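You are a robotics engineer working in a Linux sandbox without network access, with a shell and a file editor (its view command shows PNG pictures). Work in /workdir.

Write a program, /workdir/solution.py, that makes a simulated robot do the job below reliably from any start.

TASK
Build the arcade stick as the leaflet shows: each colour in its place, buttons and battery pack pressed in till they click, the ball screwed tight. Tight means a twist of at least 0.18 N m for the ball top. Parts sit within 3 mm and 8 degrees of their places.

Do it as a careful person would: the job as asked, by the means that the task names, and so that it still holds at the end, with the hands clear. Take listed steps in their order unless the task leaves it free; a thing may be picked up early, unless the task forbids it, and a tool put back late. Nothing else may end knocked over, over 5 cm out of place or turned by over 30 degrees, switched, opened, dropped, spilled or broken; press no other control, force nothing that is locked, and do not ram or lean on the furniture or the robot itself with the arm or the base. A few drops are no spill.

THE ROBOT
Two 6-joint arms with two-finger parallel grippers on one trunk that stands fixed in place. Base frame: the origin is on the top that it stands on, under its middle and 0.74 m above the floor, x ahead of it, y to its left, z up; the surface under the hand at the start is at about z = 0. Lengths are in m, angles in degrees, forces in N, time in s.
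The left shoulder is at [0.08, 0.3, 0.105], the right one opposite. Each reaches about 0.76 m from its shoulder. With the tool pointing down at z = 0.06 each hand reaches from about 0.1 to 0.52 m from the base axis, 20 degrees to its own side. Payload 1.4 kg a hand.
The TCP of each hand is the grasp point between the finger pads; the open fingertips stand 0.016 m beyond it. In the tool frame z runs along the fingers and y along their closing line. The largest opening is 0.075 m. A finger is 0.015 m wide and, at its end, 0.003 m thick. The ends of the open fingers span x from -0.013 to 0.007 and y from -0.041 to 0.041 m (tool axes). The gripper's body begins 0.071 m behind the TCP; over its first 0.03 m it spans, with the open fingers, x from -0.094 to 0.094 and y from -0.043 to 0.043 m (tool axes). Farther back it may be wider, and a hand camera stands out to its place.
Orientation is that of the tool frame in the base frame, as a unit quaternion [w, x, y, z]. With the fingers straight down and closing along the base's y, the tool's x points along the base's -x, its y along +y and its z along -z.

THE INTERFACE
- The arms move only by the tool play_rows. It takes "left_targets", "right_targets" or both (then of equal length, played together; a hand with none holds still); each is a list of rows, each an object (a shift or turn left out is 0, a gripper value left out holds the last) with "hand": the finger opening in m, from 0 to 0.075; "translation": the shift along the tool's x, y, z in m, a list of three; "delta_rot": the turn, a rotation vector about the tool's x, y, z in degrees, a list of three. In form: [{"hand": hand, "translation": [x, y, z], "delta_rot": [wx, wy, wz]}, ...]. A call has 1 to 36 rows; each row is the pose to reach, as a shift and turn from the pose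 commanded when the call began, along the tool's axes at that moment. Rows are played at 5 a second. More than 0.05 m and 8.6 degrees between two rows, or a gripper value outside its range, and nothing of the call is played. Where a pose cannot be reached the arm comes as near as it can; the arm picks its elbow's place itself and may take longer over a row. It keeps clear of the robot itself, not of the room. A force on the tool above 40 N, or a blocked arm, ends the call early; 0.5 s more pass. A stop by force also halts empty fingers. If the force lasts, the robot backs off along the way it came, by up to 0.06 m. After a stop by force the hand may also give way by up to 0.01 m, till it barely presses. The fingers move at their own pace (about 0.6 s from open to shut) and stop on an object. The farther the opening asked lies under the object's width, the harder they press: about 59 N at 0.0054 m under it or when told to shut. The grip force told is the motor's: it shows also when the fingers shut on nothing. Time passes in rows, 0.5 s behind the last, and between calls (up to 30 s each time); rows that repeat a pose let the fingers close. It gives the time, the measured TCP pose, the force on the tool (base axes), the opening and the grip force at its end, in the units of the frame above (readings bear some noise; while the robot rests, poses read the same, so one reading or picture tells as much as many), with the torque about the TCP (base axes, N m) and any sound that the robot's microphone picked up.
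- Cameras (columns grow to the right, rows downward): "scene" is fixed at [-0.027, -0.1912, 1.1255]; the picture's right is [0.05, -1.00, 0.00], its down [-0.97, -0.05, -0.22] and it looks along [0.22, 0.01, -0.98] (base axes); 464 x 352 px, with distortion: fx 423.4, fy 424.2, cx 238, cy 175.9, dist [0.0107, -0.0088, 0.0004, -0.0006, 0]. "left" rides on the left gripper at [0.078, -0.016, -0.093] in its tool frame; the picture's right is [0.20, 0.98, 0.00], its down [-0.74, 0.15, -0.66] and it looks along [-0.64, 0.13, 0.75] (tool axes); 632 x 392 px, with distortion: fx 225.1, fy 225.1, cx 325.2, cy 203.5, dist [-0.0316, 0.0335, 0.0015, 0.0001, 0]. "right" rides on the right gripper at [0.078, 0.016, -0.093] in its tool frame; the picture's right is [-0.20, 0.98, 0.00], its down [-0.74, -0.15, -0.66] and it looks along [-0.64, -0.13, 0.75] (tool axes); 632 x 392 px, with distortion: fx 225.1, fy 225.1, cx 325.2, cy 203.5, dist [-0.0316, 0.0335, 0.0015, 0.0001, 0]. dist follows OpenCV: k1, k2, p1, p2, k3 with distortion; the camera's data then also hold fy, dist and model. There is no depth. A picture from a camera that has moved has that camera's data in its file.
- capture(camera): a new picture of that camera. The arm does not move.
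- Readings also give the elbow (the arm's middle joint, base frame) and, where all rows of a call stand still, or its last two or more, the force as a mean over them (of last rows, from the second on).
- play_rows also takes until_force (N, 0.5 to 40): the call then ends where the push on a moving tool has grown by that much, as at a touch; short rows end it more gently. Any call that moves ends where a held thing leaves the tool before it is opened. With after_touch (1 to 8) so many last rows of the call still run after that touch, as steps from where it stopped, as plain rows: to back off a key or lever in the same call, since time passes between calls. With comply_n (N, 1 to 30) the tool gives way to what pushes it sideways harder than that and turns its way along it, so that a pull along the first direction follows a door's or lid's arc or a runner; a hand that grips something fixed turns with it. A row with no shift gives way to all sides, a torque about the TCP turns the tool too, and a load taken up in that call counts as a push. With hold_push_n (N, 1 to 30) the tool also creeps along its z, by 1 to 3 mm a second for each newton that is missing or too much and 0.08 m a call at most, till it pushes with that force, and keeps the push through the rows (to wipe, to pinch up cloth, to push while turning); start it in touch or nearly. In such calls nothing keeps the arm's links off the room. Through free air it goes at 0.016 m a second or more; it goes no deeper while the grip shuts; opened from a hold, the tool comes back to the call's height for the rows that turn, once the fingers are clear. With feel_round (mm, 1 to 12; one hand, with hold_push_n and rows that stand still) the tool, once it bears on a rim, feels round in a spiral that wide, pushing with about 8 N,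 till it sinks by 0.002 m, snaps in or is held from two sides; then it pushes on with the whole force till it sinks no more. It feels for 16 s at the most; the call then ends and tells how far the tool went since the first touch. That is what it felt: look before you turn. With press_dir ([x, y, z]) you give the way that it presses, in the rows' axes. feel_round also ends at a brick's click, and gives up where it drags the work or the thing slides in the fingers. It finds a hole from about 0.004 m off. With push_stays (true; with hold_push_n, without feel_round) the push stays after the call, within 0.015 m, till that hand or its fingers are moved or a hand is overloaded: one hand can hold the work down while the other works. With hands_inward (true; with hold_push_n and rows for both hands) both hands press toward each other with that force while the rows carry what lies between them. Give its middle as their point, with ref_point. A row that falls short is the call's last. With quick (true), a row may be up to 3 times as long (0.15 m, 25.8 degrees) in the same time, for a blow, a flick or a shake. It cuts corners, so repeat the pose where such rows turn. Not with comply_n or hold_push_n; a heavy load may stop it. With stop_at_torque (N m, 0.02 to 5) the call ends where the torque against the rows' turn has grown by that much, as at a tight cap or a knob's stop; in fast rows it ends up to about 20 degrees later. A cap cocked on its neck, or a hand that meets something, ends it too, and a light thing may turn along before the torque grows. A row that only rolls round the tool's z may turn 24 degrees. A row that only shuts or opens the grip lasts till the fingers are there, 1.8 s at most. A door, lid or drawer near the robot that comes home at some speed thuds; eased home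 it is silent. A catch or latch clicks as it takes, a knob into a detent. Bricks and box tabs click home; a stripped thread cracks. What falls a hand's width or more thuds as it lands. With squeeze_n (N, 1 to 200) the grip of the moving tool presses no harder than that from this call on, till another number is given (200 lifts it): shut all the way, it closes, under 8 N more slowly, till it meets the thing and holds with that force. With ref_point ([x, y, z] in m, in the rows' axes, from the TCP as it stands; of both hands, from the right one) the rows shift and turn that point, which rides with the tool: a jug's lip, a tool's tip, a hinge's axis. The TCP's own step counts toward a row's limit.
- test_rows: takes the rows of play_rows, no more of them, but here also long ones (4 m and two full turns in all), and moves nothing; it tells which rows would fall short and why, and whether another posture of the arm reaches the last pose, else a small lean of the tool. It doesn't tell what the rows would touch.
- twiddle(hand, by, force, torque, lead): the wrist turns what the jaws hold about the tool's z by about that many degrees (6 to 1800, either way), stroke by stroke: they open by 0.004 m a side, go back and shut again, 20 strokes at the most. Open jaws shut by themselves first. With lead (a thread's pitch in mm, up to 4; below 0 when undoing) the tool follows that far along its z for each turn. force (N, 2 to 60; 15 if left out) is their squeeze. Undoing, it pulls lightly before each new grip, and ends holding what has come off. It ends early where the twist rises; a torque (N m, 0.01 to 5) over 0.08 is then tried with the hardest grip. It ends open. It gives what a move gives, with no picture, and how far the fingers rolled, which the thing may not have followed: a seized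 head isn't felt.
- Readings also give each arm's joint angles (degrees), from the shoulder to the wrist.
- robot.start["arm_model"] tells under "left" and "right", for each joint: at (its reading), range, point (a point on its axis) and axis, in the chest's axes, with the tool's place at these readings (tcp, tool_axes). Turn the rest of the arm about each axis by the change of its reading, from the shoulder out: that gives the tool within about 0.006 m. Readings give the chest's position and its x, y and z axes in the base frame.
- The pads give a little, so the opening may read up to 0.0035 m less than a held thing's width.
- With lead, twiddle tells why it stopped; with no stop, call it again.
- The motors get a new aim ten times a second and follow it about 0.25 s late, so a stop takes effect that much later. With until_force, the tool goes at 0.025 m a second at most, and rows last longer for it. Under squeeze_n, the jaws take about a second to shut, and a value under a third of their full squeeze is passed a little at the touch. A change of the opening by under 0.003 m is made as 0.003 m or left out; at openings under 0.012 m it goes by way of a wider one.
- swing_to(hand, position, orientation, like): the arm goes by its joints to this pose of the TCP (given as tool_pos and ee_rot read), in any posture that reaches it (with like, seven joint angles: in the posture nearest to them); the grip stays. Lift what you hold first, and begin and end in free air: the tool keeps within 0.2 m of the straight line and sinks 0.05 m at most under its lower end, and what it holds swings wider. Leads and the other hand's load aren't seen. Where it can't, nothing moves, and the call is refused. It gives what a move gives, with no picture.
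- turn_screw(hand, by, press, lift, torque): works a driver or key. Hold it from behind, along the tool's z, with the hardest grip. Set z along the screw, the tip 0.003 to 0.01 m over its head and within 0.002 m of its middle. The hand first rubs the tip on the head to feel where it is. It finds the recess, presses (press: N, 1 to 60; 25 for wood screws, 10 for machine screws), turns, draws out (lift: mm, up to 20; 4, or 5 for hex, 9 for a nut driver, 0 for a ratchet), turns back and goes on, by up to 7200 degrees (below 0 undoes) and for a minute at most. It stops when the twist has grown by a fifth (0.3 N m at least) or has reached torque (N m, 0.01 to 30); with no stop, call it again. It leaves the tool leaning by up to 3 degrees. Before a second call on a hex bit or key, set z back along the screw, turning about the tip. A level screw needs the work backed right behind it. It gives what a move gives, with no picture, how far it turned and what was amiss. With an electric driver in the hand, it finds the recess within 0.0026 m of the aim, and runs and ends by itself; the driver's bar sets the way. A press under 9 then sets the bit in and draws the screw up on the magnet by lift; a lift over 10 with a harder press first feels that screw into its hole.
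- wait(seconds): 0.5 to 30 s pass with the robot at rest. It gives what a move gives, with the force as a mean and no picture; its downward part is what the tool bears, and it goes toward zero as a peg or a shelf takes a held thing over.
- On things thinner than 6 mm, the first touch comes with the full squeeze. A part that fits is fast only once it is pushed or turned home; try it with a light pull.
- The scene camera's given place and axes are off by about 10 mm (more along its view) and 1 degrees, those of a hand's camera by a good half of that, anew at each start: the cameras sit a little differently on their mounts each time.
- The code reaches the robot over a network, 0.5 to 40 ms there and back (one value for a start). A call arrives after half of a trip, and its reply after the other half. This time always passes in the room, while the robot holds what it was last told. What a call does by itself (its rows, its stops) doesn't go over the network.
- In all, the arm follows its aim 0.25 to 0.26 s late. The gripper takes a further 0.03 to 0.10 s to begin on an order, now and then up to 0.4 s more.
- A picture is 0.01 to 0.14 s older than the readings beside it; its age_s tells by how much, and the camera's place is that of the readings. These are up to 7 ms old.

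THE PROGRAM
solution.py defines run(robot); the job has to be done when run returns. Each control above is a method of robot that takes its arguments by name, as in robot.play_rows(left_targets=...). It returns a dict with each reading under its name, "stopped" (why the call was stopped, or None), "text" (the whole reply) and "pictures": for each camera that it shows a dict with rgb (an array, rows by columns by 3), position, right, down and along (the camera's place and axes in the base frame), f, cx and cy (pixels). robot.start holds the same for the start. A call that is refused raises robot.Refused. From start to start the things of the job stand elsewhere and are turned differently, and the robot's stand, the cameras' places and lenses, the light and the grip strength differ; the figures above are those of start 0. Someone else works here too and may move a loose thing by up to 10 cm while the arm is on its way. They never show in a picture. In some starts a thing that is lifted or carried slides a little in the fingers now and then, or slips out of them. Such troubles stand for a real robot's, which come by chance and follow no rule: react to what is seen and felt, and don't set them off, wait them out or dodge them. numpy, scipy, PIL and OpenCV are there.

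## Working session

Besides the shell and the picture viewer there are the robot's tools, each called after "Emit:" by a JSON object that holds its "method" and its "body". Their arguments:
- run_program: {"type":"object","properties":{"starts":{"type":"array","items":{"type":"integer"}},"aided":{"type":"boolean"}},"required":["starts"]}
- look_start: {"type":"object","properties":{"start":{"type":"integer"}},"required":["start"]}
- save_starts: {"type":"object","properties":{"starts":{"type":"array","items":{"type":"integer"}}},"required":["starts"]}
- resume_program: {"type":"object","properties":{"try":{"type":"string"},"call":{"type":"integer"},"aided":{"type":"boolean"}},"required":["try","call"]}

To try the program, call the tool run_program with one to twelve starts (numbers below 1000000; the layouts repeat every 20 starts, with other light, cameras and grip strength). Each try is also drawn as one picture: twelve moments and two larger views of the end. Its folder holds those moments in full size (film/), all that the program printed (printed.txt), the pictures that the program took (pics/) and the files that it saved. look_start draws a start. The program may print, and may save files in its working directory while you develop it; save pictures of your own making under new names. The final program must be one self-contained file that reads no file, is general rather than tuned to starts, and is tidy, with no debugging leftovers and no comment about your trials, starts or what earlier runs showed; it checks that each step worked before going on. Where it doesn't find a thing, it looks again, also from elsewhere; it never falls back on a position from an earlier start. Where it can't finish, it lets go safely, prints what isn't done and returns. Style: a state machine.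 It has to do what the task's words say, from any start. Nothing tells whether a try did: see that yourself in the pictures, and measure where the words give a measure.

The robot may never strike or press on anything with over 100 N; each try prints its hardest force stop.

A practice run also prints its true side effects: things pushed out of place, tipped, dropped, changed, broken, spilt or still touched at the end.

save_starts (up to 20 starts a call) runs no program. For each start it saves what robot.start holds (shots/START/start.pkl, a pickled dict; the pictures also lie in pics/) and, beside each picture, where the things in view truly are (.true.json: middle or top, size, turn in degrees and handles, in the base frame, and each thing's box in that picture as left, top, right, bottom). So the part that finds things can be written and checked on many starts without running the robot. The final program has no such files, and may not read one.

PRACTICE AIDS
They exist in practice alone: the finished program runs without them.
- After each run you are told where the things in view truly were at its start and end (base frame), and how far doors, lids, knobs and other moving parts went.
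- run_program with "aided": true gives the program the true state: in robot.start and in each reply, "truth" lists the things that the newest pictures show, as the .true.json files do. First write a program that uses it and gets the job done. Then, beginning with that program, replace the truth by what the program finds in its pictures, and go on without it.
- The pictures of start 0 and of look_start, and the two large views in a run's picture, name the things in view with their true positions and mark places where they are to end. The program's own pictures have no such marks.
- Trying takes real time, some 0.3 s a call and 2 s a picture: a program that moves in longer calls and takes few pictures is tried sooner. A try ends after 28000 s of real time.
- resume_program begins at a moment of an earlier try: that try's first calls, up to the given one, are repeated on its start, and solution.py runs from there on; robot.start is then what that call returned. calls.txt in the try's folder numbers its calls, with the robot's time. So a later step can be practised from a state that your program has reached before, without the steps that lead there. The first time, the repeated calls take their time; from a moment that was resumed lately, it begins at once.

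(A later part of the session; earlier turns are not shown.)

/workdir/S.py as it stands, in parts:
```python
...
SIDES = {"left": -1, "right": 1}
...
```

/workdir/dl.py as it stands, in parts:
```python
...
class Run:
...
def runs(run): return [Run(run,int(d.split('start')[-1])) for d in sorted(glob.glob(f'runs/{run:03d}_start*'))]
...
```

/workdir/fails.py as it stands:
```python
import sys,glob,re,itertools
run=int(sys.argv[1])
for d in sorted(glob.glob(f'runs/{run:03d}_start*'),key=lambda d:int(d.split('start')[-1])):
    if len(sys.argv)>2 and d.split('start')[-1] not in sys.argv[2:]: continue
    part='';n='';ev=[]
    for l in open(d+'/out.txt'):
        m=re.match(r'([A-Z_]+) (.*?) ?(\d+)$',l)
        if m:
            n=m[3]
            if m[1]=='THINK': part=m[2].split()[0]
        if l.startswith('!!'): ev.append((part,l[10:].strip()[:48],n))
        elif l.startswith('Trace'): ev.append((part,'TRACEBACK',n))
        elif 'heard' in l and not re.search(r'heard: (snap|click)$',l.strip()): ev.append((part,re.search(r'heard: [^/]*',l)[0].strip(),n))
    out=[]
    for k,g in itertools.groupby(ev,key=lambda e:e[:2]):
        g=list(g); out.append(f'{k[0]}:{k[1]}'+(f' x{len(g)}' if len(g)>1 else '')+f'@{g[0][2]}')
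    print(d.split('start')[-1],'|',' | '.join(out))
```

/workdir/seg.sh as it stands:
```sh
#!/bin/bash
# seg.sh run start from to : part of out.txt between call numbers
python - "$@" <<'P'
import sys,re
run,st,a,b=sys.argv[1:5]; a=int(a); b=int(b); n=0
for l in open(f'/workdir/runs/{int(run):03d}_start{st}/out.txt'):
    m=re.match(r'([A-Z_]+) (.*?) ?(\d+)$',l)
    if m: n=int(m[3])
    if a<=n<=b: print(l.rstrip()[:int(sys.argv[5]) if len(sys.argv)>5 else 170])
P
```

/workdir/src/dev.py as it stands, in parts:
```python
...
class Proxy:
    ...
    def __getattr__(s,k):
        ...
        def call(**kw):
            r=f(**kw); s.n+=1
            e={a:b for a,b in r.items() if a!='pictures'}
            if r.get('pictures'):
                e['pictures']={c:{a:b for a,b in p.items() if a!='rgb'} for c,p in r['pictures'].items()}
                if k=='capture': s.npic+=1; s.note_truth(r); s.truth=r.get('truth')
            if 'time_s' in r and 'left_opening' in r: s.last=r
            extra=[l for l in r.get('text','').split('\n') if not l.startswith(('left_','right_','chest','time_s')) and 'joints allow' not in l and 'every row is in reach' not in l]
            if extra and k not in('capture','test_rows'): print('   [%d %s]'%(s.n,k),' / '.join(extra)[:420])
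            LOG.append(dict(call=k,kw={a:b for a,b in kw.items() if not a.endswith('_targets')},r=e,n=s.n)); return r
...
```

```bash
cd /workdir && python fails.py 15; cat dl.py; cat pics.py
```

```text
40 | 
41 | 
42 | yellow:gone from under the hand@104 | pink:stopped in row 13 (right hand): the arm was bloc@388 | pink:no way to take it@392 | pink:stopped in row 11 (right hand): the arm was bloc@699 | pink:no way to take it x10@703 | battery:heard: snap@2770 | select:heard: snap@2804 | start:heard: snap@2837 | dust:it does not go in x3@2894 | sleeve:it does not go in x4@2982 | sleeve:set down for a new grasp@3021 | sleeve:it does not go in x4@3075 | sleeve:set down for a new grasp@3114 | sleeve:it does not go in x2@3167 | ball:it does not go in x4@3246 | ball:set down for a new grasp@3285 | ball:it does not go in x4@3340 | ball:set down for a new grasp@3379 | ball:it does not go in x3@3434 | ball:set down for a new grasp@3461
43 | orange:a row fell short x13@264 | orange:no clear way x47@279
44 | dust:gone from under the hand@439
45 | green:stopped in row 2 (right hand): the held thing le@155 | green:dropped@159 | green:not found x3@161
46 | pink:it does not go in@324 | start:not where it was@430
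47 | white:gone from between the fingers@240 | dust:it does not go in x3@474
48 | blue:a row fell short@183 | purple:gone from under the hand@312 | purple:not where it was@317 | battery:it does not go in@407
49 | green:it does not go in@173 | pink:a row fell short@337 | pink:not where it was@346 | battery:stopped in row 5 (right hand): the held thing le@396 | battery:dropped@402 | ball:set down for a new grasp@605
51 | blue:gone from under the hand@198 | blue:not where it was@203 | blue:a row fell short@214 | orange:stopped in row 19 (right hand): the arm was bloc@301 | orange:stopped in row 24 (right hand): the arm was bloc@385 | orange:no way to take it@388 | orange:a row fell short@595 | orange:no way to take it@600 | orange:stopped in row 33 (right hand): the arm was bloc@873 | orange:no way to take it@877 | orange:stopped in row 32 (right hand): the arm was bloc@1141 | orange:no way to take it@1145 | orange:stopped in row 32 (right hand): the arm was bloc@1405 | orange:no way to take it@1409 | orange:stopped in row 33 (right hand): the arm was bloc@1675 | orange:no way to take it@1679 | white:heard: snap@1908 | purple:heard: snap@1957 | pink:it does not go in@1989 | pink:heard: snap@2000 | battery:heard: snap@2041 | select:heard: snap@2082 | start:heard: snap@2117 | sleeve:it does not go in@2205
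53 | blue:a row fell short x3@205 | pink:a row fell short@668 | battery:set down for a new grasp@748
from S import *
from show import *
import glob
np.set_printoptions(suppress=True,linewidth=220,precision=2)
def mm(x): return np.asarray(x)*([1e3,1e3,1e3,1,1,1] if len(x)==6 else 1e3)
class Run:
    def __init__(s,run,st):
        s.dir=f'runs/{run:03d}_start{st}'; s.L=pickle.load(open(s.dir+'/log.pkl','rb')); s.st=st
        s.caps=[e for e in s.L if e['call']=='capture']; s.files=sorted((f for f in glob.glob(s.dir+'/pics/*.png') if not f.split('/')[-1].startswith('000')),key=lambda f:int(f.split('/')[-1].split('_')[0]))
        s.looks=[e for e in s.L if e['call']=='look']; s.truth={}
        for e in s.caps:
            for t in e['r'].get('truth') or []: s.truth[(t['name'],)+((tuple(np.round(t['centre'][:2],2)),) if 'small' in t['name'] else ())]=t
    def pic(s,index):
        e=s.caps[index-1]; p=dict(e['r']['pictures'][e['kw']['camera']]); p['rgb']=cv2.imread(s.files[index-1])[...,::-1].copy(); return p
    def view(s,e,mount=None):
        v=View(s.pic(e['index'])); v.pose=e['pose'].copy(); m=e['mount'] if mount is None else mount
        v.hidden=v.covered([carry(inv(m),p) for p in fingers(e['opening'])+[PALM]],2); return v
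def runs(run): return [Run(run,int(d.split('start')[-1])) for d in sorted(glob.glob(f'runs/{run:03d}_start*'))]
def img(v): return (v.rgb*v.wood).clip(0,255).astype('u1')
class FakeRobot:
    def __init__(s,st): s.start=pickle.load(open(f'shots/{st%20}/start.pkl','rb'))
def survey_views(r):
    """calibrated views of a run of x1, in the true frame"""
    c=r.truth[('arcade stick case',)]; case=shift(*c['centre'][:2],.048)@turn('z',c['yaw']); F={e['index']:e['fit'] for e in r.L if e['call']=='casefit'}; out=[]
    for h in SIDES:
        E=[e for e in r.looks if e['h']==h and e['index'] in F]; G=[e for e in E if F[e['index']]['hits']>150 and F[e['index']]['share']>.8]
        if len(G)<2: continue
        a=Arm(FakeRobot(r.st),h); a.mount=E[0]['mount']; a.calibrate([(e['q'],case@inv(F[e['index']]['pose'])) for e in G[:4]])
        for e in E:
            v=r.view(e); v.pose=a.tool_at(e['q'])@a.mount; v.h=h; v.e=e; out.append(v)
    return out,case
def tname(n):
    if 'arcade button' in n: return n.split()[0],BIG_BUTTON
    return {'dust cover':('white',COVER),'lever sleeve':('grey',SLEEVE),'small black button':('black',SMALL_BUTTON),'battery pack':('teal',PACK),'ball top':('red',BALL)}.get(n,(None,None))
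def truths(r): return [(t['name'],*tname(t['name']),shift(*t['centre'][:2])@turn('z',t['yaw'])) for t in r.truth.values() if tname(t['name'])[0]]
def zoom(v,pose,pieces,half=45,s=5,draw=True,gain=1.5,raw=None):
    c=v.pixels(carry(pose,np.vstack(pieces)).mean(0)); x,y=np.round(c).astype(int).clip(0,[631,391])
    im=(np.pad(img(v) if raw is None else raw,((half,half),(half,half),(0,0)))[y:y+2*half,x:x+2*half]/255.)**(1/gain)*255
    im=cv2.resize(im.astype('u1'),None,fx=s,fy=s,interpolation=cv2.INTER_CUBIC)
    if draw:
        _,px,_=in_picture(v,pose,np.vstack([silhouette(pose,p,.001,DARK) for p in pieces]),pieces)
        for p in px: cv2.circle(im,tuple(np.round((p-[x-half,y-half]+.5)*s-.5).astype(int)),1,(0,255,255),-1)
    return flip(im)
import re
def states(r):
    """call number -> (state, part)"""
    out=[];part=''
    for l in open(r.dir+'/out.txt'):
        m=re.match(r'([A-Z_]+) (.*?) ?(\d+)$',l)
        if m and m[1]!="END":
            if m[1]=='THINK': part=m[2]
            out.append((int(m[3]),m[1],part))
    return out
def tagged(r):
    S=states(r)
    for e in r.looks:
        s=[x for x in S if x[0]<e['n']][-1]; e['state'],e['part']=s[1],s[2]
    return r.looks
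PART={p[0]:Part(*p) for p in LEAFLET}
def crop(v,e,w=60,h=50,s=2.5,gain=1.6):
    c=v.pixels(carry(inv(e['mount']),np.array([0,0,.002]))).round().astype(int)
    im=(img(v)[c[1]-h:c[1]+h,c[0]-w:c[0]+w]/255.)**(1/gain)*255
    return flip(cv2.resize(im.astype('u1'),None,fx=s,fy=s,interpolation=cv2.INTER_CUBIC))

TN={'battery pack':'battery pack','dust cover':'dust cover','sleeve':'lever sleeve','ball top':'ball top','select button':'small black button','start button':'small black button'}
def reply(r,n): return [e for e in r.L if e.get('n')==n and 'r' in e][0]['r']
def tcase(T):
    c=[t for t in T if t['name']=='arcade stick case'][0]; return shift(*c['centre'][:2],.046)@turn('z',c['yaw'])
def tpart(T,name):
    c=[t for t in T if t['name']==TN.get(name,name.replace(' button',' arcade button'))]
    return max(c,key=lambda t:t['centre'][2]) if c else None
from dl import *
import sys
# pics.py run st:n st:n ...   (first look at or after call n)
run=int(sys.argv[1]); ims=[]; R={}
for a in sys.argv[2:]:
    st,n=map(int,a.split(':')); r=R.setdefault(st,None) or Run(run,st); R[st]=r; tagged(r)
    e=[e for e in r.looks if e['n']>=n][0]; im=flip(((img(r.view(e))/255.)**(1/1.25)*255).astype('u1')); cv2.putText(im,f"{st}:{e['n']} {e['h']} {e['state']} {e['part']}",(5,15),0,.5,(0,255,255)); ims.append(im)
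grid(ims,2,'v/a.png')
```

```bash
cd /workdir && ./seg.sh 15 45 135 175 260; echo; ./seg.sh 15 49 380 440 260; echo; ./seg.sh 15 43 245 275 300
```

```text
CHOOSE  136
THINK green button 136
  plan right True tilt 0 cost 0.9 yaw 30 [ 282.66 -664.84]
APPROACH  138
   locate [0.85 0.06 0.07] [142, 20, 22] [-0.61  2.38  0.02]
STRADDLE  141
   locate [0.8  0.2  0.22] [132, 33, 36] [1.91 1.29 0.03]
   table 2.8 push 9.8
TAKE  145
   locate [0.76 0.22 0.78] [125, 35, 127] [-1.42 -0.21 -0.04]
   take [-1.51  0.85 -1.22  0.04 -0.13 -0.14]
   opening 32.4
BRING  151
   held [ 0.19 -0.34 -4.74 -0.    0.27  0.  ] 103 0.92
   case [-0.26 -0.37 -0.37  0.11 -0.67  0.34] 196 0.94
ALIGN  155
   held [-0.03 -0.43 -0.01 -0.01  0.09  0.  ] 110 0.96
   case [ 0.18  0.04 -0.04 -0.11 -0.15 -0.06] 178 0.9
   [158 play_rows] stopped in row 2 (right hand): the held thing left the tool; the commanded pose is now the measured one
green button: stopped in row 2 (right hand): the held thing left the tool; the commanded pose is now the measured one
!! FAILED stopped in row 2 (right hand): the held thing left the tool; the commanded pose is now the measured one
RECOVER  159
LOST  159
green button: dropped
!! FAILED dropped
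SEARCH  161
overview [ 251.35 -346.92] -87.2 139 0.76
green button: not found
!! FAILED not found

PRESS  380
   case [ 0.37 -0.05  0.14 -0.07 -0.03 -0.24] 183 0.92
   [384 play_rows] heard: snap
   press gap 0.8 push 9.9 [-0.   -0.08 -0.82  0.27  0.23 -0.06]
CHOOSE  386
THINK battery pack 386
  plan right True tilt 0 cost 1.5 yaw 91 [ 378.2  -383.68]
APPROACH  388
   locate [0.74 0.24 0.35] [215, 63, 96] [-1.4  -0.15 -0.04]
STRADDLE  392
   locate [0.74 0.51 0.51] [223, 155, 155] [-0.13 -1.45 -0.05]
   table 0.9 push 11.0
TAKE  396
   locate [0.69 0.25 0.33] [189, 59, 78] [ 0.19  0.55 -0.07]
   take [ 1.   -0.35 -0.95  0.19  0.15 -0.09]
   opening 35.6
   [401 play_rows] stopped in row 5 (right hand): the held thing left the tool; the commanded pose is now the measured one
battery pack: stopped in row 5 (right hand): the held thing left the tool; the commanded pose is now the measured one
!! FAILED stopped in row 5 (right hand): the held thing left the tool; the commanded pose is now the measured one
RECOVER  402
LOST  402
battery pack: dropped
!! FAILED dropped
SEARCH  404
THINK battery pack 407
  plan right True tilt 0 cost 2.8 yaw -90 [ 373.62 -386.03]
APPROACH  409
   locate [0.71 0.43 0.29] [206, 122, 87] [ 1.55  1.73 -0.02]
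STRADDLE  412
   locate [0.81 0.53 0.53] [245, 161, 159] [ 0.26  1.52 -0.06]
   table 0.3 push 10.2
TAKE  416
   locate [0.87 0.27 0.31] [259, 68, 77] [-0.89 -0.23 -0.07]
   take [ 0.28  1.83  0.63  0.39 -0.04 -0.1 ]
   opening 35.6
BRING  428
   held [ 0.04  0.21 -1.18  0.06  0.73 -0.1 ] 131 0.86
   case [-0.89  0.44  1.56  0.59  1.18  0.17] 88 0.91
ALIGN  433
   held [ 0.14 -0.03 -0.25  0.04  0.08 -0.11] 133 0.86
   case [ 0.62  0.04 -0.12 -0.05  0.01 -0.23] 80 0.96
   align [ 0.69  0.07  0.46 -0.08  0.01 -0.15] 436
INSERT  436
   insert gap -0.7 push 0.4 [ 0.11  1.06  0.71 -0.15  0.25 -0.23]
   insert gap -1.8 push 1.9 [ 0.07  0.51  1.81 -0.23  0.18  0.09]
LET_GO  438
PRESS  440
   case [-0.06 -0.36  0.74  0.16 -0.3   0.27] 104 0.85
   press gap 1.8 push 7.6 [-0.06 -0.07 -1.75  0.26  0.38 -0.08]
   press gap 1.3 push 14.1 [ 0.44 -0.49 -1.26  0.34  0.46  0.01]
   [446 play_rows] heard: snap
   press gap 0.3 push 17.4 [ 0.46 -0.4  -0.27  0.82  0.26 -0.08]

APPROACH  251
   locate [0.7  0.23 0.1 ] [122, 42, 24] [-5.24  1.57  0.  ]
STRADDLE  254
   locate [0.69 0.2  0.24] [124, 36, 42] [ 0.16 -0.04 -0.02]
   table 1.4 push 13.8
TAKE  258
   locate [0.52 0.3  0.53] [93, 49, 94] [-0.25  0.75 -0.01]
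   take [-1.35 -0.23  0.1   0.07  0.06 -0.07]
   opening 32.5
BRING  264
   [267 play_rows] right hand out of reach, approached as far as the arm can: row 1 (row 1: the arm would meet the robot's body; short by 0.009 m and 0.0 degrees)
orange button: a row fell short
!! FAILED a row fell short
RECOVER  267
   [268 play_rows] right hand out of reach, approached as far as the arm can: row 1 (row 1: the arm would meet the robot's body; short by 0.014 m and 1.0 degrees)
orange button: a row fell short
!! FAILED a row fell short
RECOVER  268
   [269 play_rows] right hand out of reach, approached as far as the arm can: row 1 (row 1: the arm would meet the robot's body; short by 0.014 m and 1.0 degrees)
orange button: a row fell short
!! FAILED a row fell short
RECOVER  269
   [270 play_rows] right hand out of reach, approached as far as the arm can: row 1 (row 1: the arm would meet the robot's body; short by 0.013 m and 1.0 degrees)
orange button: a row fell short
!! FAILED a row fell short
RECOVER  270
   [271 play_rows] right hand out of reach, approached as far as the arm can: row 1 (row 1: the arm would meet the robot's body; short by 0.015 m and 1.0 degrees)
orange button: a row fell short
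!! FAILED a row fell short
RECOVER  271
   [272 play_rows] right hand out of reach, approached as far as the arm can: row 1 (row 1: the arm would meet the robot's body; short by 0.014 m and 1.0 degrees)
orange button: a row fell short
!! FAILED a row fell short
RECOVER  272
   [273 play_rows] right hand out of reach, approached as far as the arm can: row 1 (row 1: the arm would meet the robot's body; short by 0.014 m and 1.0 degrees)
orange button: a row fell short
!! FAILED a row fell short
RECOVER  273
   [274 play_rows] right hand out of reach, approached as far as the arm can: row 1 (row 1: the arm would meet the robot's body; short by 0.014 m and 1.0 degrees)
orange button: a row fell short
!! FAILED a row fell short
RECOVER  274
   [275 play_rows] right hand out of reach, approached as far as the arm can: row 1 (row 1: the arm would meet the robot's body; short by 0.014 m and 1.0 degrees)
orange button: a row fell short
!! FAILED a row fell short
RECOVER  275
   [276 play_rows] right hand out of reach, approached as far as the arm can: row 1 (row 1: the arm would meet the robot's body; short by 0.014 m and 1.0 degrees)
orange button: a row fell short
!! FAILED a row fell short
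```

```bash
cd /workdir && ./seg.sh 15 42 360 392 300; echo; ./seg.sh 15 42 2800 2990 200 | head -120; grep -h "tighten" runs/015*/out.txt | cut -c1-250
```

```text
APPROACH  388
   [390 play_rows] stops so far: 1 / stopped in row 13 (right hand): the arm was blocked (arm near the robot's body); the commanded pose is now the measured one
   [391 swing_to] stops so far: 1
pink button: stopped in row 13 (right hand): the arm was blocked (arm near the robot's body); the commanded pose is now the measured one
!! FAILED stopped in row 13 (right hand): the arm was blocked (arm near the robot's body); the commanded pose is now the measured one
RECOVER  391
   [392 play_rows] stops so far: 1
CHOOSE  392
THINK pink button 392
   [595 play_rows] stops so far: 1
pink button: no way to take it
!! FAILED no way to take it

INSERT  2801
   [2802 play_rows] stops so far: 2
   insert gap 2.5 push 1.6 [-1.52  1.25 -2.49 -0.39 -0.24 -0.15]
LET_GO  2802
   [2803 play_rows] stops so far: 2
   [2804 play_rows] stops so far: 2
PRESS  2804
   case [-0.11 -1.79  0.73 -0.26 -0.17  0.26] 178 0.78
   [2806 play_rows] stops so far: 2
   [2807 play_rows] stops so far: 2
   [2808 play_rows] stops so far: 2
   press gap 1.9 push 8.7 [ 0.07  0.55 -1.85  0.25 -0.02  0.11]
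   [2809 play_rows] heard: snap / stops so far: 2
   press gap 0.4 push 13.9 [-0.07  0.54 -0.46  0.3  -0.12  0.11]
   [2810 play_rows] stops so far: 2
   [2811 play_rows] stops so far: 2
CHOOSE  2811
THINK start button 2811
  plan right True tilt 0 cost 1.6 yaw -110 [ 344.09 -359.63]
APPROACH  2813
   [2815 play_rows] stops so far: 2
   [2816 play_rows] stops so far: 2
   locate [0.68 0.15 0.  ] [94, 37, 40] [ 0.35  2.11 -0.02]
STRADDLE  2817
   [2818 play_rows] stops so far: 2
   locate [0.61 0.31 0.35] [83, 41, 47] [ 0.94  1.73 -0.02]
   [2820 play_rows] stops so far: 2
   table -1.8 push 7.7
TAKE  2820
   [2821 play_rows] stops so far: 2
   [2822 play_rows] stops so far: 2
   [2823 play_rows] stops so far: 2
   locate [0.59 0.28 0.49] [80, 37, 67] [-0.25  0.18 -0.02]
   take [ 0.78  0.34 -0.32  0.04 -0.01 -0.31]
   [2825 play_rows] stops so far: 2
   opening 26.9
   [2826 play_rows] stops so far: 2
BRING  2826
   [2829 play_rows] stops so far: 2
   [2830 play_rows] stops so far: 2
   held [ 1.41 -0.28 -0.26  0.02 -0.03  0.  ] 55 0.67
   case [ 0.75  1.97 -0.08  0.4   0.27 -0.01] 260 0.86
ALIGN  2831
   [2832 play_rows] stops so far: 2
   held [ 0.06 -0.27  0.24 -0.02 -0.12  0.  ] 63 0.77
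   case [ 0.12  0.28 -0.54  0.03 -0.17 -0.24] 196 0.81
   [2834 play_rows] stops so far: 2
   align [ 0.06  0.36  0.64  0.07 -0.05  0.43] 2834
INSERT  2834
   [2835 play_rows] stops so far: 2
   insert gap -0.5 push 0.6 [ 0.09  0.3   0.47 -0.58  0.12  0.02]
LET_GO  2835
   [2836 play_rows] stops so far: 2
   [2837 play_rows] stops so far: 2
PRESS  2837
   case [ 0.64 -0.81  0.66 -0.1   0.02  0.01] 202 0.85
   [2839 play_rows] stops so far: 2
   [2840 play_rows] stops so far: 2
   [2841 play_rows] stops so far: 2
   press gap 1.4 push 7.6 [ 0.9   0.56 -1.42 -0.48  0.17 -0.01]
   [2842 play_rows] heard: snap / stops so far: 2
   press gap 0.1 push 13.1 [ 0.89  0.75 -0.13 -0.32  0.16 -0.  ]
   [2843 play_rows] stops so far: 2
   [2844 play_rows] stops so far: 2
CHOOSE  2844
THINK dust cover 2844
   [2846 play_rows] stops so far: 2
   [2847 play_rows] stops so far: 2
   [2848 play_rows] stops so far: 2
   [2849 play_rows] stops so far: 2
  plan left True tilt 0 cost 0.1 yaw -40 [298.83  74.19]
APPROACH  2851
   [2853 play_rows] stops so far: 2
   locate [0.66 0.14 0.13] [86, 28, 32] [-2.54  0.68 -0.02]
STRADDLE  2854
   [2855 play_rows] stops so far: 2
   locate [0.61 0.17 0.22] [74, 22, 27] [-0.21  1.43 -0.03]
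   [2857 play_rows] stops so far: 2
   [2858 play_rows] stops so far: 2
   [2859 play_rows] stops so far: 2
   [2860 play_rows] stops so far: 2
   [2861 play_rows] stops so far: 2
   [2862 play_rows] stops so far: 2
   [2863 play_rows] stops so far: 2
   [2864 play_rows] stops so far: 2
   table -3.1 push 8.2
TAKE  2864
   [2865 play_rows] stops so far: 2
   [2866 play_rows] stops so far: 2
   [2867 play_rows] stops so far: 2
   [2868 play_rows] stops so far: 2
   [2869 play_rows] stops so far: 2
   [2870 play_rows] stops so far: 2
   [2871 play_rows] stops so far: 2
   locate [0.94 0.19 0.94] [107, 25, 107] [-0.17  0.54 -0.03]
   [2873 play_rows] stops so far: 2
   [2874 play_rows] stops so far: 2
   [2875 play_rows] stops so far: 2
   [2876 play_rows] stops so far: 2
   [2877 play_rows] stops so far: 2
   [2878 play_rows] stops so far: 2
   [2879 play_rows] stops so far: 2
   take [ 2.69  5.47  0.03  0.01 -0.56 -0.02]
   [2880 play_rows] stops so far: 2
   opening 35.0
   [2881 play_rows] stops so far: 2
BRING  2881
   [2884 play_rows] stops so far: 2
   held [-0.22  0.19 -0.08 -0.01  0.12 -0.  ] 82 0.99
   case [-1.47 -2.72  0.1  -0.25  0.09  0.07] 215 0.73
ALIGN  2885
   [2886 play_rows] stops so far: 2
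   held [ 0.05  0.19 -0.07 -0.03  0.11 -0.  ] 82 0.98
   case [-0.23  0.63  0.18 -0.06  0.04  0.01] 222 0.76
   [2888 play_rows] stops so far: 2
   [2889 play_rows] stops so far: 2
   [2890 play_rows] stops so far: 2
   [2891 play_rows] stops so far: 2
   [2892 play_rows] stops so far: 2
   [2893 play_rows] stops so far: 2
   tighten 18.9 [0.17, 0.36, 0.33, 0.26, 0.27, 0.4, 0.53, 0.57] [('arcad', [0.211, -0.312, 0.044], -89.0, 0), ('ball ', [0.188, -0.217, 0.091], -167.0, 0)]
   tighten 16.2 [0.17, 0.36, 0.42, 0.29, 0.29, 0.41, 0.59] [('arcad', [0.255, -0.221, 0.044], -89.0, 0), ('ball ', [0.232, -0.127, 0.091], -163.0, 0)]
   tighten 22.1 [0.14, 0.28, 0.29, 0.22, 0.23, 0.32, 0.46, 0.5, 0.51] [('arcad', [0.228, -0.334, 0.044], -91.0, 0), ('ball ', [0.208, -0.239, 0.091], 111.0, 0)]
   tighten 19.3 [0.23, 0.27, 0.32, 0.21, 0.27, 0.41, 0.54, 0.58] [('arcad', [0.232, -0.313, 0.044], -87.0, 0), ('ball ', [0.205, -0.22, 0.091], -123.0, 0)]
   tighten 19.0 [0.25, 0.33, 0.36, 0.25, 0.24, 0.36, 0.52, 0.57] [('arcad', [0.252, -0.026, 0.044], -97.0, 0), ('ball ', [0.241, 0.071, 0.091], 140.0, 0)]
   tighten 27.2 [0.17, 0.18, 0.1, 0.23, 0.35, 0.41, 0.33, 0.27, 0.25, 0.5, 0.65] [('arcad', [0.263, -0.232, 0.044], -79.0, 0), ('ball ', [0.223, -0.143, 0.091], 172.0, 0)]
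   tighten 14.1 [0.04, 0.03, 0.05, 0.05, 0.11] [('arcad', [0.226, -0.337, 0.044], -92.0, 0), ('ball ', [0.208, -0.242, 0.096], 122.0, 0)]
   tighten 19.9 [0.15, 0.22, 0.17, 0.23, 0.41, 0.56, 0.51, 0.38] [('arcad', [0.226, -0.337, 0.044], -92.0, 0), ('ball ', [0.208, -0.242, 0.091], -170.0, 0)]
   tighten 18.6 [0.19, 0.34, 0.27, 0.15, 0.24, 0.43, 0.54, 0.57] [('arcad', [0.21, -0.226, 0.044], -91.0, 0), ('ball ', [0.189, -0.131, 0.091], -137.0, 0)]
   tighten 22.5 [0.13, 0.23, 0.19, 0.08, 0.21, 0.36, 0.43, 0.47, 0.47] [('arcad', [0.256, -0.024, 0.044], -79.0, 0), ('ball ', [0.216, 0.065, 0.091], 150.0, 0)]
   tighten 18.7 [0.19, 0.27, 0.27, 0.16, 0.21, 0.5, 0.55, 0.55] [('arcad', [0.297, -0.037, 0.044], -86.0, 0), ('ball ', [0.269, 0.056, 0.091], -165.0, 0)]Exception ignored on flushing sys.stdout:
BrokenPipeError: [Errno 32] Broken pipe
```

```bash
cd /workdir && sed -i "s/and 'joints allow' not in l/and 'joints allow' not in l and not l.startswith('stops so far')/" src/dev.py; ./seg.sh 15 42 2881 3250 200 | grep -v "stops so far: 2$" | head -130
```

```text
BRING  2881
   held [-0.22  0.19 -0.08 -0.01  0.12 -0.  ] 82 0.99
   case [-1.47 -2.72  0.1  -0.25  0.09  0.07] 215 0.73
ALIGN  2885
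   held [ 0.05  0.19 -0.07 -0.03  0.11 -0.  ] 82 0.98
   case [-0.23  0.63  0.18 -0.06  0.04  0.01] 222 0.76
   align [ 3.14 -2.54  0.12  0.02  0.18  0.15] 2894
INSERT  2894
   insert gap 6.9 push 5.2 [ 2.76 -3.35 -6.85  0.32 -0.11  0.25]
dust cover: it does not go in
!! FAILED it does not go in
ALIGN  2897
   held [-0.1   0.15  0.1  -0.03 -0.1  -0.  ] 82 0.99
   case [-1.19  1.1  -0.68 -0.13  0.1   0.2 ] 230 0.77
   align [ 3.07 -3.04  2.64 -0.2   0.34  0.23] 2906
INSERT  2906
   insert gap 7.5 push 4.8 [ 4.25 -2.44 -7.44  0.48 -0.38  0.11]
dust cover: it does not go in
!! FAILED it does not go in
ALIGN  2909
   held [-0.03  0.15  0.06 -0.02 -0.05 -0.  ] 82 0.99
   case [-0.27 -0.35 -0.37  0.03  0.06 -0.08] 227 0.77
   align [ 1.27 -3.58  0.22  0.34 -0.28  0.15] 2918
INSERT  2918
   insert gap 7.8 push 3.5 [ 2.38 -3.15 -7.7   0.93 -0.86  0.03]
dust cover: it does not go in
!! FAILED it does not go in
ALIGN  2921
   held [-1.99  0.12  0.01 -0.01 -0.06 -0.  ] 81 0.98
   case [-0.16 -0.11 -0.36 -0.08  0.09  0.04] 225 0.76
   align [ 2.48 -2.32  2.78 -0.04  0.25  0.08] 2930
INSERT  2930
   insert gap -0.9 push 0.8 [ 3.53 -2.58  0.97 -0.16  0.27  0.19]
   insert gap 6.6 push 3.4 [ 2.91 -1.81 -6.5   0.62 -0.57  0.07]
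   insert gap -0.3 push 0.7 [ 2.93 -1.97  0.37 -0.2   0.05  0.42]
   insert gap -0.7 push 0.6 [ 3.85 -3.05  0.75 -0.16  0.26  0.31]
LET_GO  2934
CHOOSE  2937
THINK sleeve 2937
  plan left True tilt 0 cost 0.1 yaw -30 [269.3  129.57]
APPROACH  2939
   locate [0.9  0.03 0.08] [149, 18, 25] [-2.33  3.27 -0.03]
STRADDLE  2942
   locate [0.79 0.24 0.27] [121, 39, 44] [-0.45 -0.12 -0.04]
   table -3.4 push 7.5
TAKE  2952
   locate [0.96 0.24 0.96] [139, 40, 137] [-0.97 -0.47 -0.02]
   take [ 3.48  3.45  2.96 -0.12 -0.98  0.26]
   opening 16.4
BRING  2969
   held [-0.18  0.04 -0.01 -0.   -0.01 -0.  ] 52 0.88
   case [ 1.91 -1.56  1.71  0.09 -0.34 -0.2 ] 228 0.76
ALIGN  2973
   held [ 0.    0.06  0.02 -0.01 -0.03 -0.  ] 52 0.88
   case [-0.35  0.76 -0.11  0.13  0.17  0.01] 236 0.77
   align [ 1.7  -3.61 -1.68  0.28  0.06  0.1 ] 2982
INSERT  2982
   insert gap 7.6 push 3.3 [ 1.71 -3.63 -7.46  0.54 -0.54 -0.16]
sleeve: it does not go in
!! FAILED it does not go in
ALIGN  2985
   held [ 0.13  0.05 -0.11 -0.   -0.07 -0.  ] 53 0.9
   case [-1.64  0.85 -1.11 -0.17  0.15  0.21] 230 0.77
   align [ 0.37 -4.06  0.53  0.15  0.06  0.16] 2994
INSERT  2994
   insert gap 8.0 push 5.7 [ 0.83 -4.08 -7.92  0.66 -0.87  0.04]
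sleeve: it does not go in
!! FAILED it does not go in
ALIGN  2997
   held [ 0.09  0.07 -0.06 -0.01 -0.05  0.  ] 55 0.93
   case [-0.35  0.27 -0.    0.06  0.04 -0.03] 233 0.79
   align [ 5.46 -2.29  3.12 -0.19  0.91  0.25] 3006
INSERT  3006
   insert gap 8.0 push 4.2 [ 4.38 -2.29 -7.87  0.04  0.2   0.03]
sleeve: it does not go in
!! FAILED it does not go in
ALIGN  3009
   held [-1.93  0.05 -0.07  0.   -0.06 -0.  ] 55 0.93
   case [ 0.61  0.48  0.17  0.03 -0.09  0.02] 233 0.78
   align [ 0.43 -4.42 -0.19  0.16 -0.32 -0.06] 3018
INSERT  3018
   insert gap 7.4 push 4.4 [ 1.42 -4.11 -7.32  0.36 -0.76  0.05]
sleeve: it does not go in
!! FAILED it does not go in
SET_DOWN  3021
sleeve: set down for a new grasp
!! FAILED set down for a new grasp
THINK sleeve 3030
  plan left True tilt 0 cost 0.0 yaw -40 [244.21 105.58]
APPROACH  3032
   locate [0.9  0.15 0.13] [148, 27, 23] [ 2.88  2.12 -0.03]
STRADDLE  3035
   locate [0.79 0.21 0.29] [119, 34, 47] [-0.56  0.22 -0.04]
   table -2.8 push 9.1
TAKE  3045
   locate [0.96 0.23 0.95] [133, 36, 127] [-0.84 -1.   -0.02]
   take [ 1.32  4.82  0.36  0.14 -0.18  0.22]
   opening 16.4
BRING  3062
   held [-1.35  0.04 -0.45 -0.01 -0.06  0.  ] 54 0.79
   case [ 1.13 -1.01  1.65 -0.05 -0.22 -0.2 ] 146 0.93
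ALIGN  3066
   held [ 0.24  0.09 -0.26 -0.01 -0.04 -0.  ] 59 0.87
   case [-0.74  2.02  0.09  0.01  0.1   0.19] 149 0.95
   align [-2.21 -2.84  0.22  0.22 -0.19  0.31] 3075
INSERT  3075
   insert gap 7.3 push 5.4 [-1.78 -3.46 -7.29  0.13 -0.76  0.38]
sleeve: it does not go in
!! FAILED it does not go in
ALIGN  3078
   held [ 0.04 -0.04 -0.12  0.    0.07  0.  ] 59 0.87
   case [-1.34  0.02 -0.92 -0.05  0.22  0.06] 150 0.92
   align [-2.57 -4.42 -0.48  0.39 -0.43  0.04] 3087
INSERT  3087
   insert gap 7.6 push 4.7 [-2.05 -4.74 -7.68  0.15 -1.    0.12]
sleeve: it does not go in
!! FAILED it does not go in
ALIGN  3090
   held [ 0.17  0.11 -0.12 -0.01 -0.01  0.  ] 58 0.85
   case [ 0.24  0.06  0.43 -0.12 -0.05 -0.05] 153 0.94
   align [-1.66 -3.65  0.65  0.4   0.18  0.49] 3099
INSERT  3099
   insert gap 7.3 push 5.0 [-0.94 -4.37 -7.3   0.14 -0.55  0.4 ]
sleeve: it does not go in
!! FAILED it does not go in
ALIGN  3102
   held [-1.86  0.18 -0.22 -0.01 -0.03  0.  ] 57 0.84
   case [-0.1  -0.27 -0.04  0.02 -0.11  0.07] 147 0.92
   align [-3.47 -2.93  0.62  0.06 -0.54  0.3 ] 3111
INSERT  3111
```

```bash
cd /workdir && python pics.py 15 45:156 45:160 49:403 42:2886 42:3243 43:258; ls runs/015_start45; cat runs/015_start45/printed.txt | tail -5
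```

```text
calls.txt
film
film.png
log.pkl
out.txt
pics
printed.txt
solution.py
Not done: green button
END calls 782 pics 149 real 1366 sim 1377.2
```

View /workdir/v/a.png

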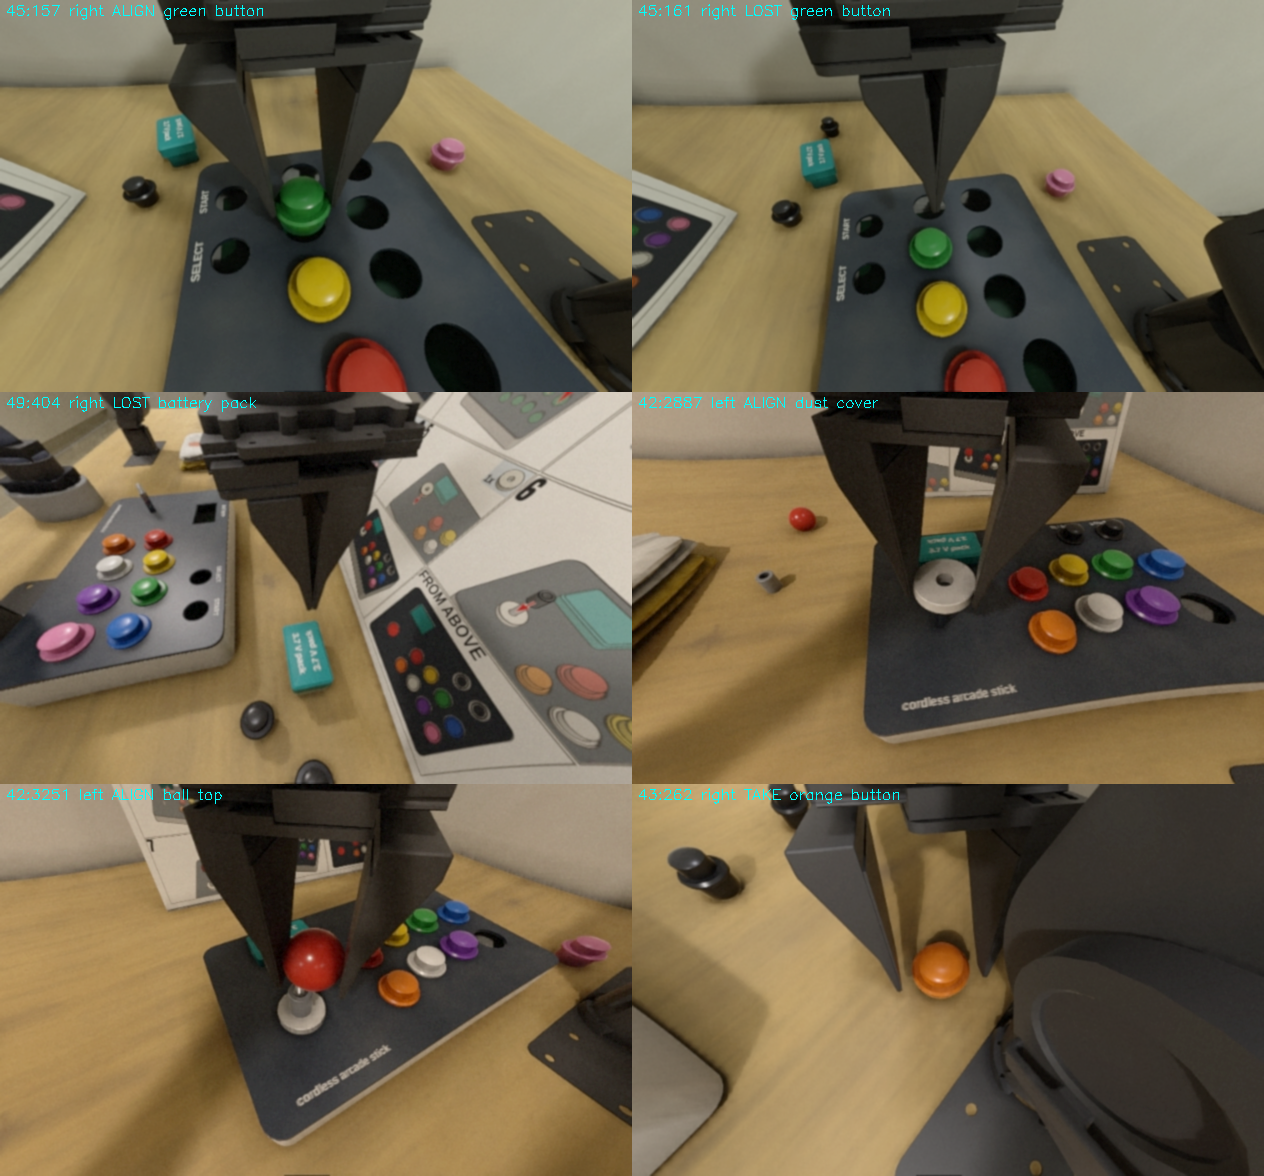

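```bash
cd /workdir && python - <<'E'
from dl import *
r=Run(15,42)
for e in r.L:
    if e['call']=='follow' and e['h']=='left' and 2850<e['n']<2900: print(e['n'],e['who'],e['rows'],'err',e['q']-e['goal'],'lead',e['aim']-e['q'], 'q',e['q'].round())
E
```

```text
2853 approach 18 err [ 1.14 -0.05  1.54 -0.52 -0.51  1.06] lead [-0.96  0.65 -1.04  0.04  0.03 -1.36] q [40. 25. 87. 65. 88.  1.]
2855 straddle 3 err [ 0.88  0.22  1.01 -0.32 -0.38  0.44] lead [-1.06  0.43 -0.51 -0.16  0.72 -1.19] q [40. 26. 94. 57. 88.  0.]
2857 settle 1 err [ 0.71  0.1   0.99 -0.2  -0.14  0.36] lead [-1.16 -0.7  -1.49  0.68  0.86 -1.11] q [39. 26. 94. 57. 88.  0.]
2858 settle 1 err [ 0.74  0.03  0.62 -0.15  0.12  0.4 ] lead [-1.19 -0.73 -1.87  0.83  0.73 -1.15] q [39. 26. 94. 57. 88.  0.]
2859 settle 1 err [ 0.69 -0.17  0.29 -0.03 -0.34  0.48] lead [-1.14 -0.53 -1.54  0.86  0.   -1.23] q [39. 25. 93. 57. 88.  0.]
2860 settle 1 err [ 0.66  0.03  0.13  0.29 -0.35  0.44] lead [-1.11  0.57 -1.38  0.57  0.69 -1.19] q [39. 26. 93. 57. 88.  0.]
2861 settle 1 err [ 0.74 -0.02  0.17 -0.23 -0.16  0.41] lead [-1.19  0.62 -1.42 -0.25  0.85 -1.16] q [39. 26. 93. 57. 88.  0.]
2862 settle 1 err [ 0.74 -0.06  0.2  -0.23 -0.16  0.41] lead [-1.19  0.66 -1.45  0.71  1.   -1.16] q [39. 26. 93. 57. 88.  0.]
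2863 settle 1 err [ 0.73 -0.03  0.19  0.11 -0.16  0.4 ] lead [-1.18  0.69 -1.44  0.59  1.01 -1.15] q [39. 26. 93. 57. 88.  0.]
2864 touch 7 err [ 0.78 -1.04  0.47  1.19 -0.17  0.55] lead [-1.23  1.72  0.03 -1.67  0.99 -1.3 ] q [39. 26. 97. 53. 88.  0.]
2865 settle 1 err [ 0.98 -0.94  1.64  0.14 -0.24  0.75] lead [-1.16  1.54 -2.14  0.34  0.58 -1.05] q [39. 26. 96. 54. 88.  0.]
2866 settle 1 err [ 0.88 -0.1   0.55  1.06 -0.11  0.78] lead [-1.33  1.6  -1.8  -1.54  0.69 -1.53] q [39. 27. 95. 54. 88.  0.]
2867 settle 1 err [ 0.79 -0.09  0.53  1.03 -0.22  0.8 ] lead [-1.24  1.59 -1.78 -2.23  0.9  -1.55] q [39. 27. 95. 54. 88.  0.]
2868 settle 1 err [ 0.78 -0.08  0.51  1.07 -0.11  0.78] lead [-1.23  1.58 -1.76 -2.27  0.96 -1.53] q [39. 27. 95. 54. 88.  0.]
2869 settle 1 err [ 0.78 -0.08  0.51  1.07 -0.11  0.78] lead [-1.23  1.58 -1.76 -2.27  0.96 -1.53] q [39. 27. 95. 54. 88.  0.]
2870 settle 1 err [ 0.78 -0.08  0.51  1.07 -0.11  0.78] lead [-1.23  1.58 -1.76 -2.27  0.96 -1.53] q [39. 27. 95. 54. 88.  0.]
2871 settle 1 err [ 0.78 -0.08  0.51  1.07 -0.11  0.78] lead [-1.23  1.58 -1.76 -2.27  0.96 -1.53] q [39. 27. 95. 54. 88.  0.]
2873 settle 1 err [ 0.82  0.02  0.36  1.12 -0.11  0.83] lead [-1.27  1.5  -1.61 -2.32  0.96 -1.58] q [39. 27. 95. 54. 88.  0.]
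2874 settle 1 err [ 0.82  0.02  0.36  1.12 -0.11  0.83] lead [-1.27  1.5  -1.61 -2.32  0.96 -1.58] q [39. 27. 95. 54. 88.  0.]
2875 settle 1 err [ 0.82  0.02  0.36  1.12 -0.11  0.83] lead [-1.27  1.5  -1.61 -2.32  0.96 -1.58] q [39. 27. 95. 54. 88.  0.]
2876 settle 1 err [ 0.82  0.02  0.36  1.12 -0.11  0.83] lead [-1.27  1.5  -1.61 -2.32  0.96 -1.58] q [39. 27. 95. 54. 88.  0.]
2877 settle 1 err [ 0.8   0.12  0.22  1.26 -0.15  0.81] lead [-1.25  1.4  -1.47 -2.46  1.   -1.56] q [39. 27. 95. 55. 88.  0.]
2878 settle 1 err [ 0.88 -0.19  0.18  0.46  0.03  0.9 ] lead [-1.33 -0.41 -1.43 -1.66  0.82 -1.65] q [39. 27. 95. 54. 88.  0.]
2879 settle 1 err [ 0.82  0.    0.1   0.46 -0.02  0.84] lead [-1.27  0.6  -1.35 -1.66  0.87 -1.59] q [39. 27. 95. 54. 88.  0.]
2881 take 5 err [ 0.17 -0.05  1.15 -0.74 -0.    0.02] lead [-0.62 -0.55 -2.4   1.22  0.65 -0.77] q [39. 24. 88. 64. 88.  0.]
2884 bring 19 err [ 0.87  0.86 -0.67  0.44 -0.57  0.92] lead [-0.69 -1.46  1.17 -0.92  0.24 -0.62] q [64. 26. 73. 77. 87. 42.]
2886 align 1 err [ 0.6  -0.11  0.28 -0.06 -0.5   0.6 ] lead [-0.78 -1.35  0.89 -0.86  0.84 -0.9 ] q [64. 25. 75. 75. 87. 42.]
2888 settle 1 err [ 0.47 -0.25  0.24 -0.15 -0.35  0.34] lead [-0.92 -1.18  0.65 -0.71  1.19 -1.09] q [64. 25. 76. 74. 87. 42.]
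2889 settle 1 err [ 0.5   0.13  0.12  0.07 -0.42  0.36] lead [-0.95  0.47 -0.62  0.41  1.27 -1.11] q [64. 25. 76. 75. 87. 42.]
2890 settle 1 err [ 0.55  0.11 -0.29  0.2  -0.21  0.3 ] lead [-1.   -0.71 -0.33  0.28  1.06 -1.05] q [64. 25. 76. 75. 87. 42.]
2891 settle 1 err [ 0.6   0.1  -0.14 -0.1  -0.18  0.46] lead [-1.05 -0.81  0.64 -0.38  1.03 -1.21] q [64. 25. 76. 74. 88. 42.]
2892 settle 1 err [ 0.64  0.07 -0.09  0.14 -0.14  0.38] lead [-1.09 -0.88  0.73  0.34  0.99 -1.13] q [64. 25. 76. 75. 88. 42.]
2893 settle 1 err [ 0.49  0.01  0.25 -0.23 -0.21  0.35] lead [-0.94 -0.89  0.48 -0.25  1.06 -1.1 ] q [64. 25. 76. 74. 87. 42.]
2894 settle 1 err [ 0.55 -0.02  0.08  0.05 -0.14  0.4 ] lead [-1.   -0.86 -0.58  0.43  0.99 -1.15] q [64. 25. 76. 75. 88. 42.]
2895 insert 7 err [ 0.59 -0.22 -1.26  1.19 -0.17  0.34] lead [-1.04 -0.64  1.76 -1.67  1.   -1.09] q [64. 25. 78. 73. 88. 42.]
2897 insert 1 err [ 0.63  0.03  0.05 -0.1   0.05  0.63] lead [-0.81 -0.03 -0.55  0.58  0.14 -0.93] q [66. 25. 76. 75. 87. 43.]
2898 align 2 err [ 1.02  0.1   0.03 -0.15 -0.33  1.  ] lead [-1.2   0.5  -0.58  0.74  0.67 -1.3 ] q [65. 25. 75. 75. 87. 42.]
```

```bash
cd /workdir && cat > fric.py <<'E'
from dl import *
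import sys
for run in map(int,sys.argv[1:]):
  for r in runs(run):
    for h in SIDES:
        E=[e for e in r.L if e['call']=='follow' and e['h']==h and e['who'] in('approach','bring','visit','park','call_up','overview','prepare')]
        if len(E)<5: continue
        D=np.array([e['aim']-e['q'] for e in E]); 
        print(r.st,h[0],len(E),'med',np.median(np.abs(D),0),'p85',np.percentile(np.abs(D),85,axis=0))
E
python fric.py 15 12 13
```

```text
40 l 11 med [0.24 0.5  0.61 0.43 0.13 0.42] p85 [0.51 0.81 1.43 0.83 0.37 0.55]
40 r 42 med [0.18 0.44 0.49 0.69 0.22 0.34] p85 [0.4  0.78 0.73 0.96 0.36 0.57]
41 l 11 med [0.31 0.36 0.5  0.61 0.26 0.22] p85 [0.58 0.6  0.88 0.99 0.43 0.42]
41 r 42 med [0.21 0.46 0.52 0.55 0.19 0.26] p85 [0.43 0.76 0.83 0.78 0.54 0.47]
42 l 34 med [0.74 0.72 0.55 0.56 0.46 0.67] p85 [1.48 1.2  0.9  0.91 1.08 1.43]
42 r 51 med [0.19 0.45 0.41 0.54 0.3  0.24] p85 [0.38 0.7  0.84 0.81 0.48 0.5 ]
43 l 17 med [0.19 0.49 0.34 0.69 0.21 0.36] p85 [0.43 0.61 0.75 0.84 0.33 0.52]
43 r 23 med [0.26 0.46 0.51 0.38 0.31 0.27] p85 [0.48 0.75 0.75 0.62 0.55 0.51]
44 l 11 med [0.28 0.54 0.6  0.5  0.35 0.26] p85 [0.67 0.82 0.81 0.85 0.58 0.59]
44 r 43 med [0.24 0.53 0.49 0.54 0.26 0.35] p85 [0.38 0.72 0.72 0.74 0.46 0.5 ]
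45 l 17 med [0.33 0.27 0.71 0.76 0.32 0.43] p85 [0.82 0.8  1.31 1.13 0.69 0.67]
45 r 93 med [0.15 0.52 0.41 0.48 0.34 0.31] p85 [0.33 0.78 0.67 0.72 0.6  0.59]
46 l 30 med [0.19 0.47 0.58 0.55 0.34 0.23] p85 [0.35 0.82 0.78 0.8  0.5  0.38]
46 r 35 med [0.15 0.48 0.44 0.6  0.28 0.28] p85 [0.33 0.8  0.69 0.77 0.47 0.5 ]
47 l 11 med [0.31 0.54 0.37 0.64 0.45 0.21] p85 [1.01 0.68 0.68 0.77 0.83 0.72]
47 r 43 med [0.14 0.42 0.43 0.49 0.33 0.31] p85 [0.39 0.78 0.68 0.71 0.5  0.55]
48 l 15 med [0.13 0.78 0.45 0.39 0.36 0.29] p85 [0.52 0.95 1.02 0.75 0.6  0.37]
48 r 46 med [0.2  0.58 0.45 0.59 0.38 0.37] p85 [0.42 0.84 0.71 0.74 0.54 0.63]
49 l 11 med [0.35 0.52 0.5  0.6  0.23 0.22] p85 [0.46 0.74 0.85 0.94 0.4  0.41]
49 r 47 med [0.17 0.45 0.33 0.46 0.27 0.26] p85 [0.38 0.77 0.64 0.67 0.46 0.5 ]
51 l 43 med [0.22 0.64 0.56 0.6  0.33 0.35] p85 [0.47 1.23 0.94 0.82 0.68 0.7 ]
51 r 53 med [0.19 0.46 0.44 0.57 0.28 0.25] p85 [0.42 0.69 0.69 0.82 0.48 0.5 ]
53 l 65 med [0.21 0.47 0.55 0.62 0.3  0.3 ] p85 [0.45 0.79 0.9  0.91 0.43 0.59]
53 r 68 med [0.25 0.49 0.46 0.58 0.34 0.35] p85 [0.67 0.71 0.79 0.87 0.72 0.58]
0 l 31 med [0.22 0.57 0.46 0.35 0.33 0.25] p85 [0.38 0.71 0.59 0.41 0.64 0.39]
0 r 34 med [0.11 0.57 0.26 0.46 0.19 0.32] p85 [0.28 0.88 0.59 0.81 0.3  0.49]
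1 l 8 med [0.23 0.66 0.59 0.61 0.2  0.43] p85 [0.39 0.94 0.73 0.76 0.42 0.46]
1 r 43 med [0.27 0.5  0.48 0.53 0.19 0.33] p85 [0.38 0.76 0.94 0.92 0.39 0.69]
10 l 13 med [0.21 0.51 0.47 0.36 0.24 0.4 ] p85 [0.61 0.72 0.59 0.56 0.41 0.71]
10 r 13 med [0.26 0.4  0.31 0.64 0.41 0.36] p85 [0.36 0.84 0.55 0.93 0.51 0.5 ]
13 l 7 med [0.19 0.37 0.2  0.4  0.32 0.48] p85 [0.85 0.72 0.62 0.7  0.61 0.66]
13 r 9 med [0.3  0.45 0.56 0.45 0.26 0.29] p85 [0.47 0.75 0.82 0.93 0.5  0.5 ]
20 l 20 med [0.4  0.38 0.41 0.46 0.34 0.21] p85 [0.76 0.93 1.08 0.88 0.62 0.55]
20 r 77 med [0.2  0.4  0.45 0.64 0.28 0.31] p85 [0.47 0.72 0.75 0.86 0.41 0.55]
21 l 11 med [0.26 0.3  0.53 0.64 0.17 0.35] p85 [0.4  0.72 0.68 0.73 0.3  0.64]
21 r 60 med [0.14 0.52 0.42 0.56 0.21 0.21] p85 [0.31 0.87 0.65 0.76 0.38 0.47]
22 l 28 med [0.21 0.54 0.38 0.54 0.25 0.31] p85 [0.69 0.8  0.94 0.84 0.45 0.55]
22 r 60 med [0.15 0.63 0.44 0.6  0.23 0.19] p85 [0.43 1.14 0.89 0.94 0.49 0.44]
24 l 11 med [0.17 0.51 0.3  0.5  0.23 0.48] p85 [0.54 0.7  0.7  0.85 0.38 0.55]
24 r 47 med [0.22 0.6  0.6  0.65 0.31 0.26] p85 [0.45 1.   0.83 0.84 0.54 0.57]
25 l 11 med [0.22 0.46 0.2  0.62 0.68 0.26] p85 [0.64 0.65 0.54 1.12 0.84 0.44]
25 r 53 med [0.21 0.56 0.41 0.33 0.31 0.3 ] p85 [0.4  0.82 0.78 0.7  0.5  0.64]
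27 l 13 med [0.29 0.62 0.35 0.63 0.45 0.21] p85 [0.84 0.9  0.76 1.   0.73 0.44]
27 r 49 med [0.13 0.51 0.43 0.46 0.31 0.29] p85 [0.26 0.77 0.77 0.7  0.44 0.52]
28 l 11 med [0.06 0.45 0.28 0.54 0.31 0.26] p85 [0.27 0.8  1.12 0.72 0.51 0.48]
28 r 50 med [0.15 0.6  0.49 0.56 0.32 0.35] p85 [0.36 0.9  0.83 0.81 0.49 0.56]
32 l 15 med [0.17 0.4  0.27 0.48 0.33 0.38] p85 [0.36 0.76 0.63 0.77 0.56 0.53]
32 r 56 med [0.21 0.64 0.53 0.69 0.32 0.38] p85 [0.38 0.93 0.86 0.81 0.52 0.52]
34 l 42 med [0.14 0.53 0.27 0.4  0.2  0.33] p85 [0.32 0.79 0.54 0.67 0.35 0.47]
34 r 60 med [0.16 0.49 0.55 0.59 0.26 0.28] p85 [0.34 0.76 0.75 0.85 0.47 0.52]
35 l 11 med [0.13 0.52 0.55 0.63 0.25 0.19] p85 [0.26 0.81 0.74 0.89 0.43 0.42]
35 r 51 med [0.18 0.47 0.43 0.52 0.34 0.26] p85 [0.32 0.73 0.58 0.7  0.51 0.46]
```

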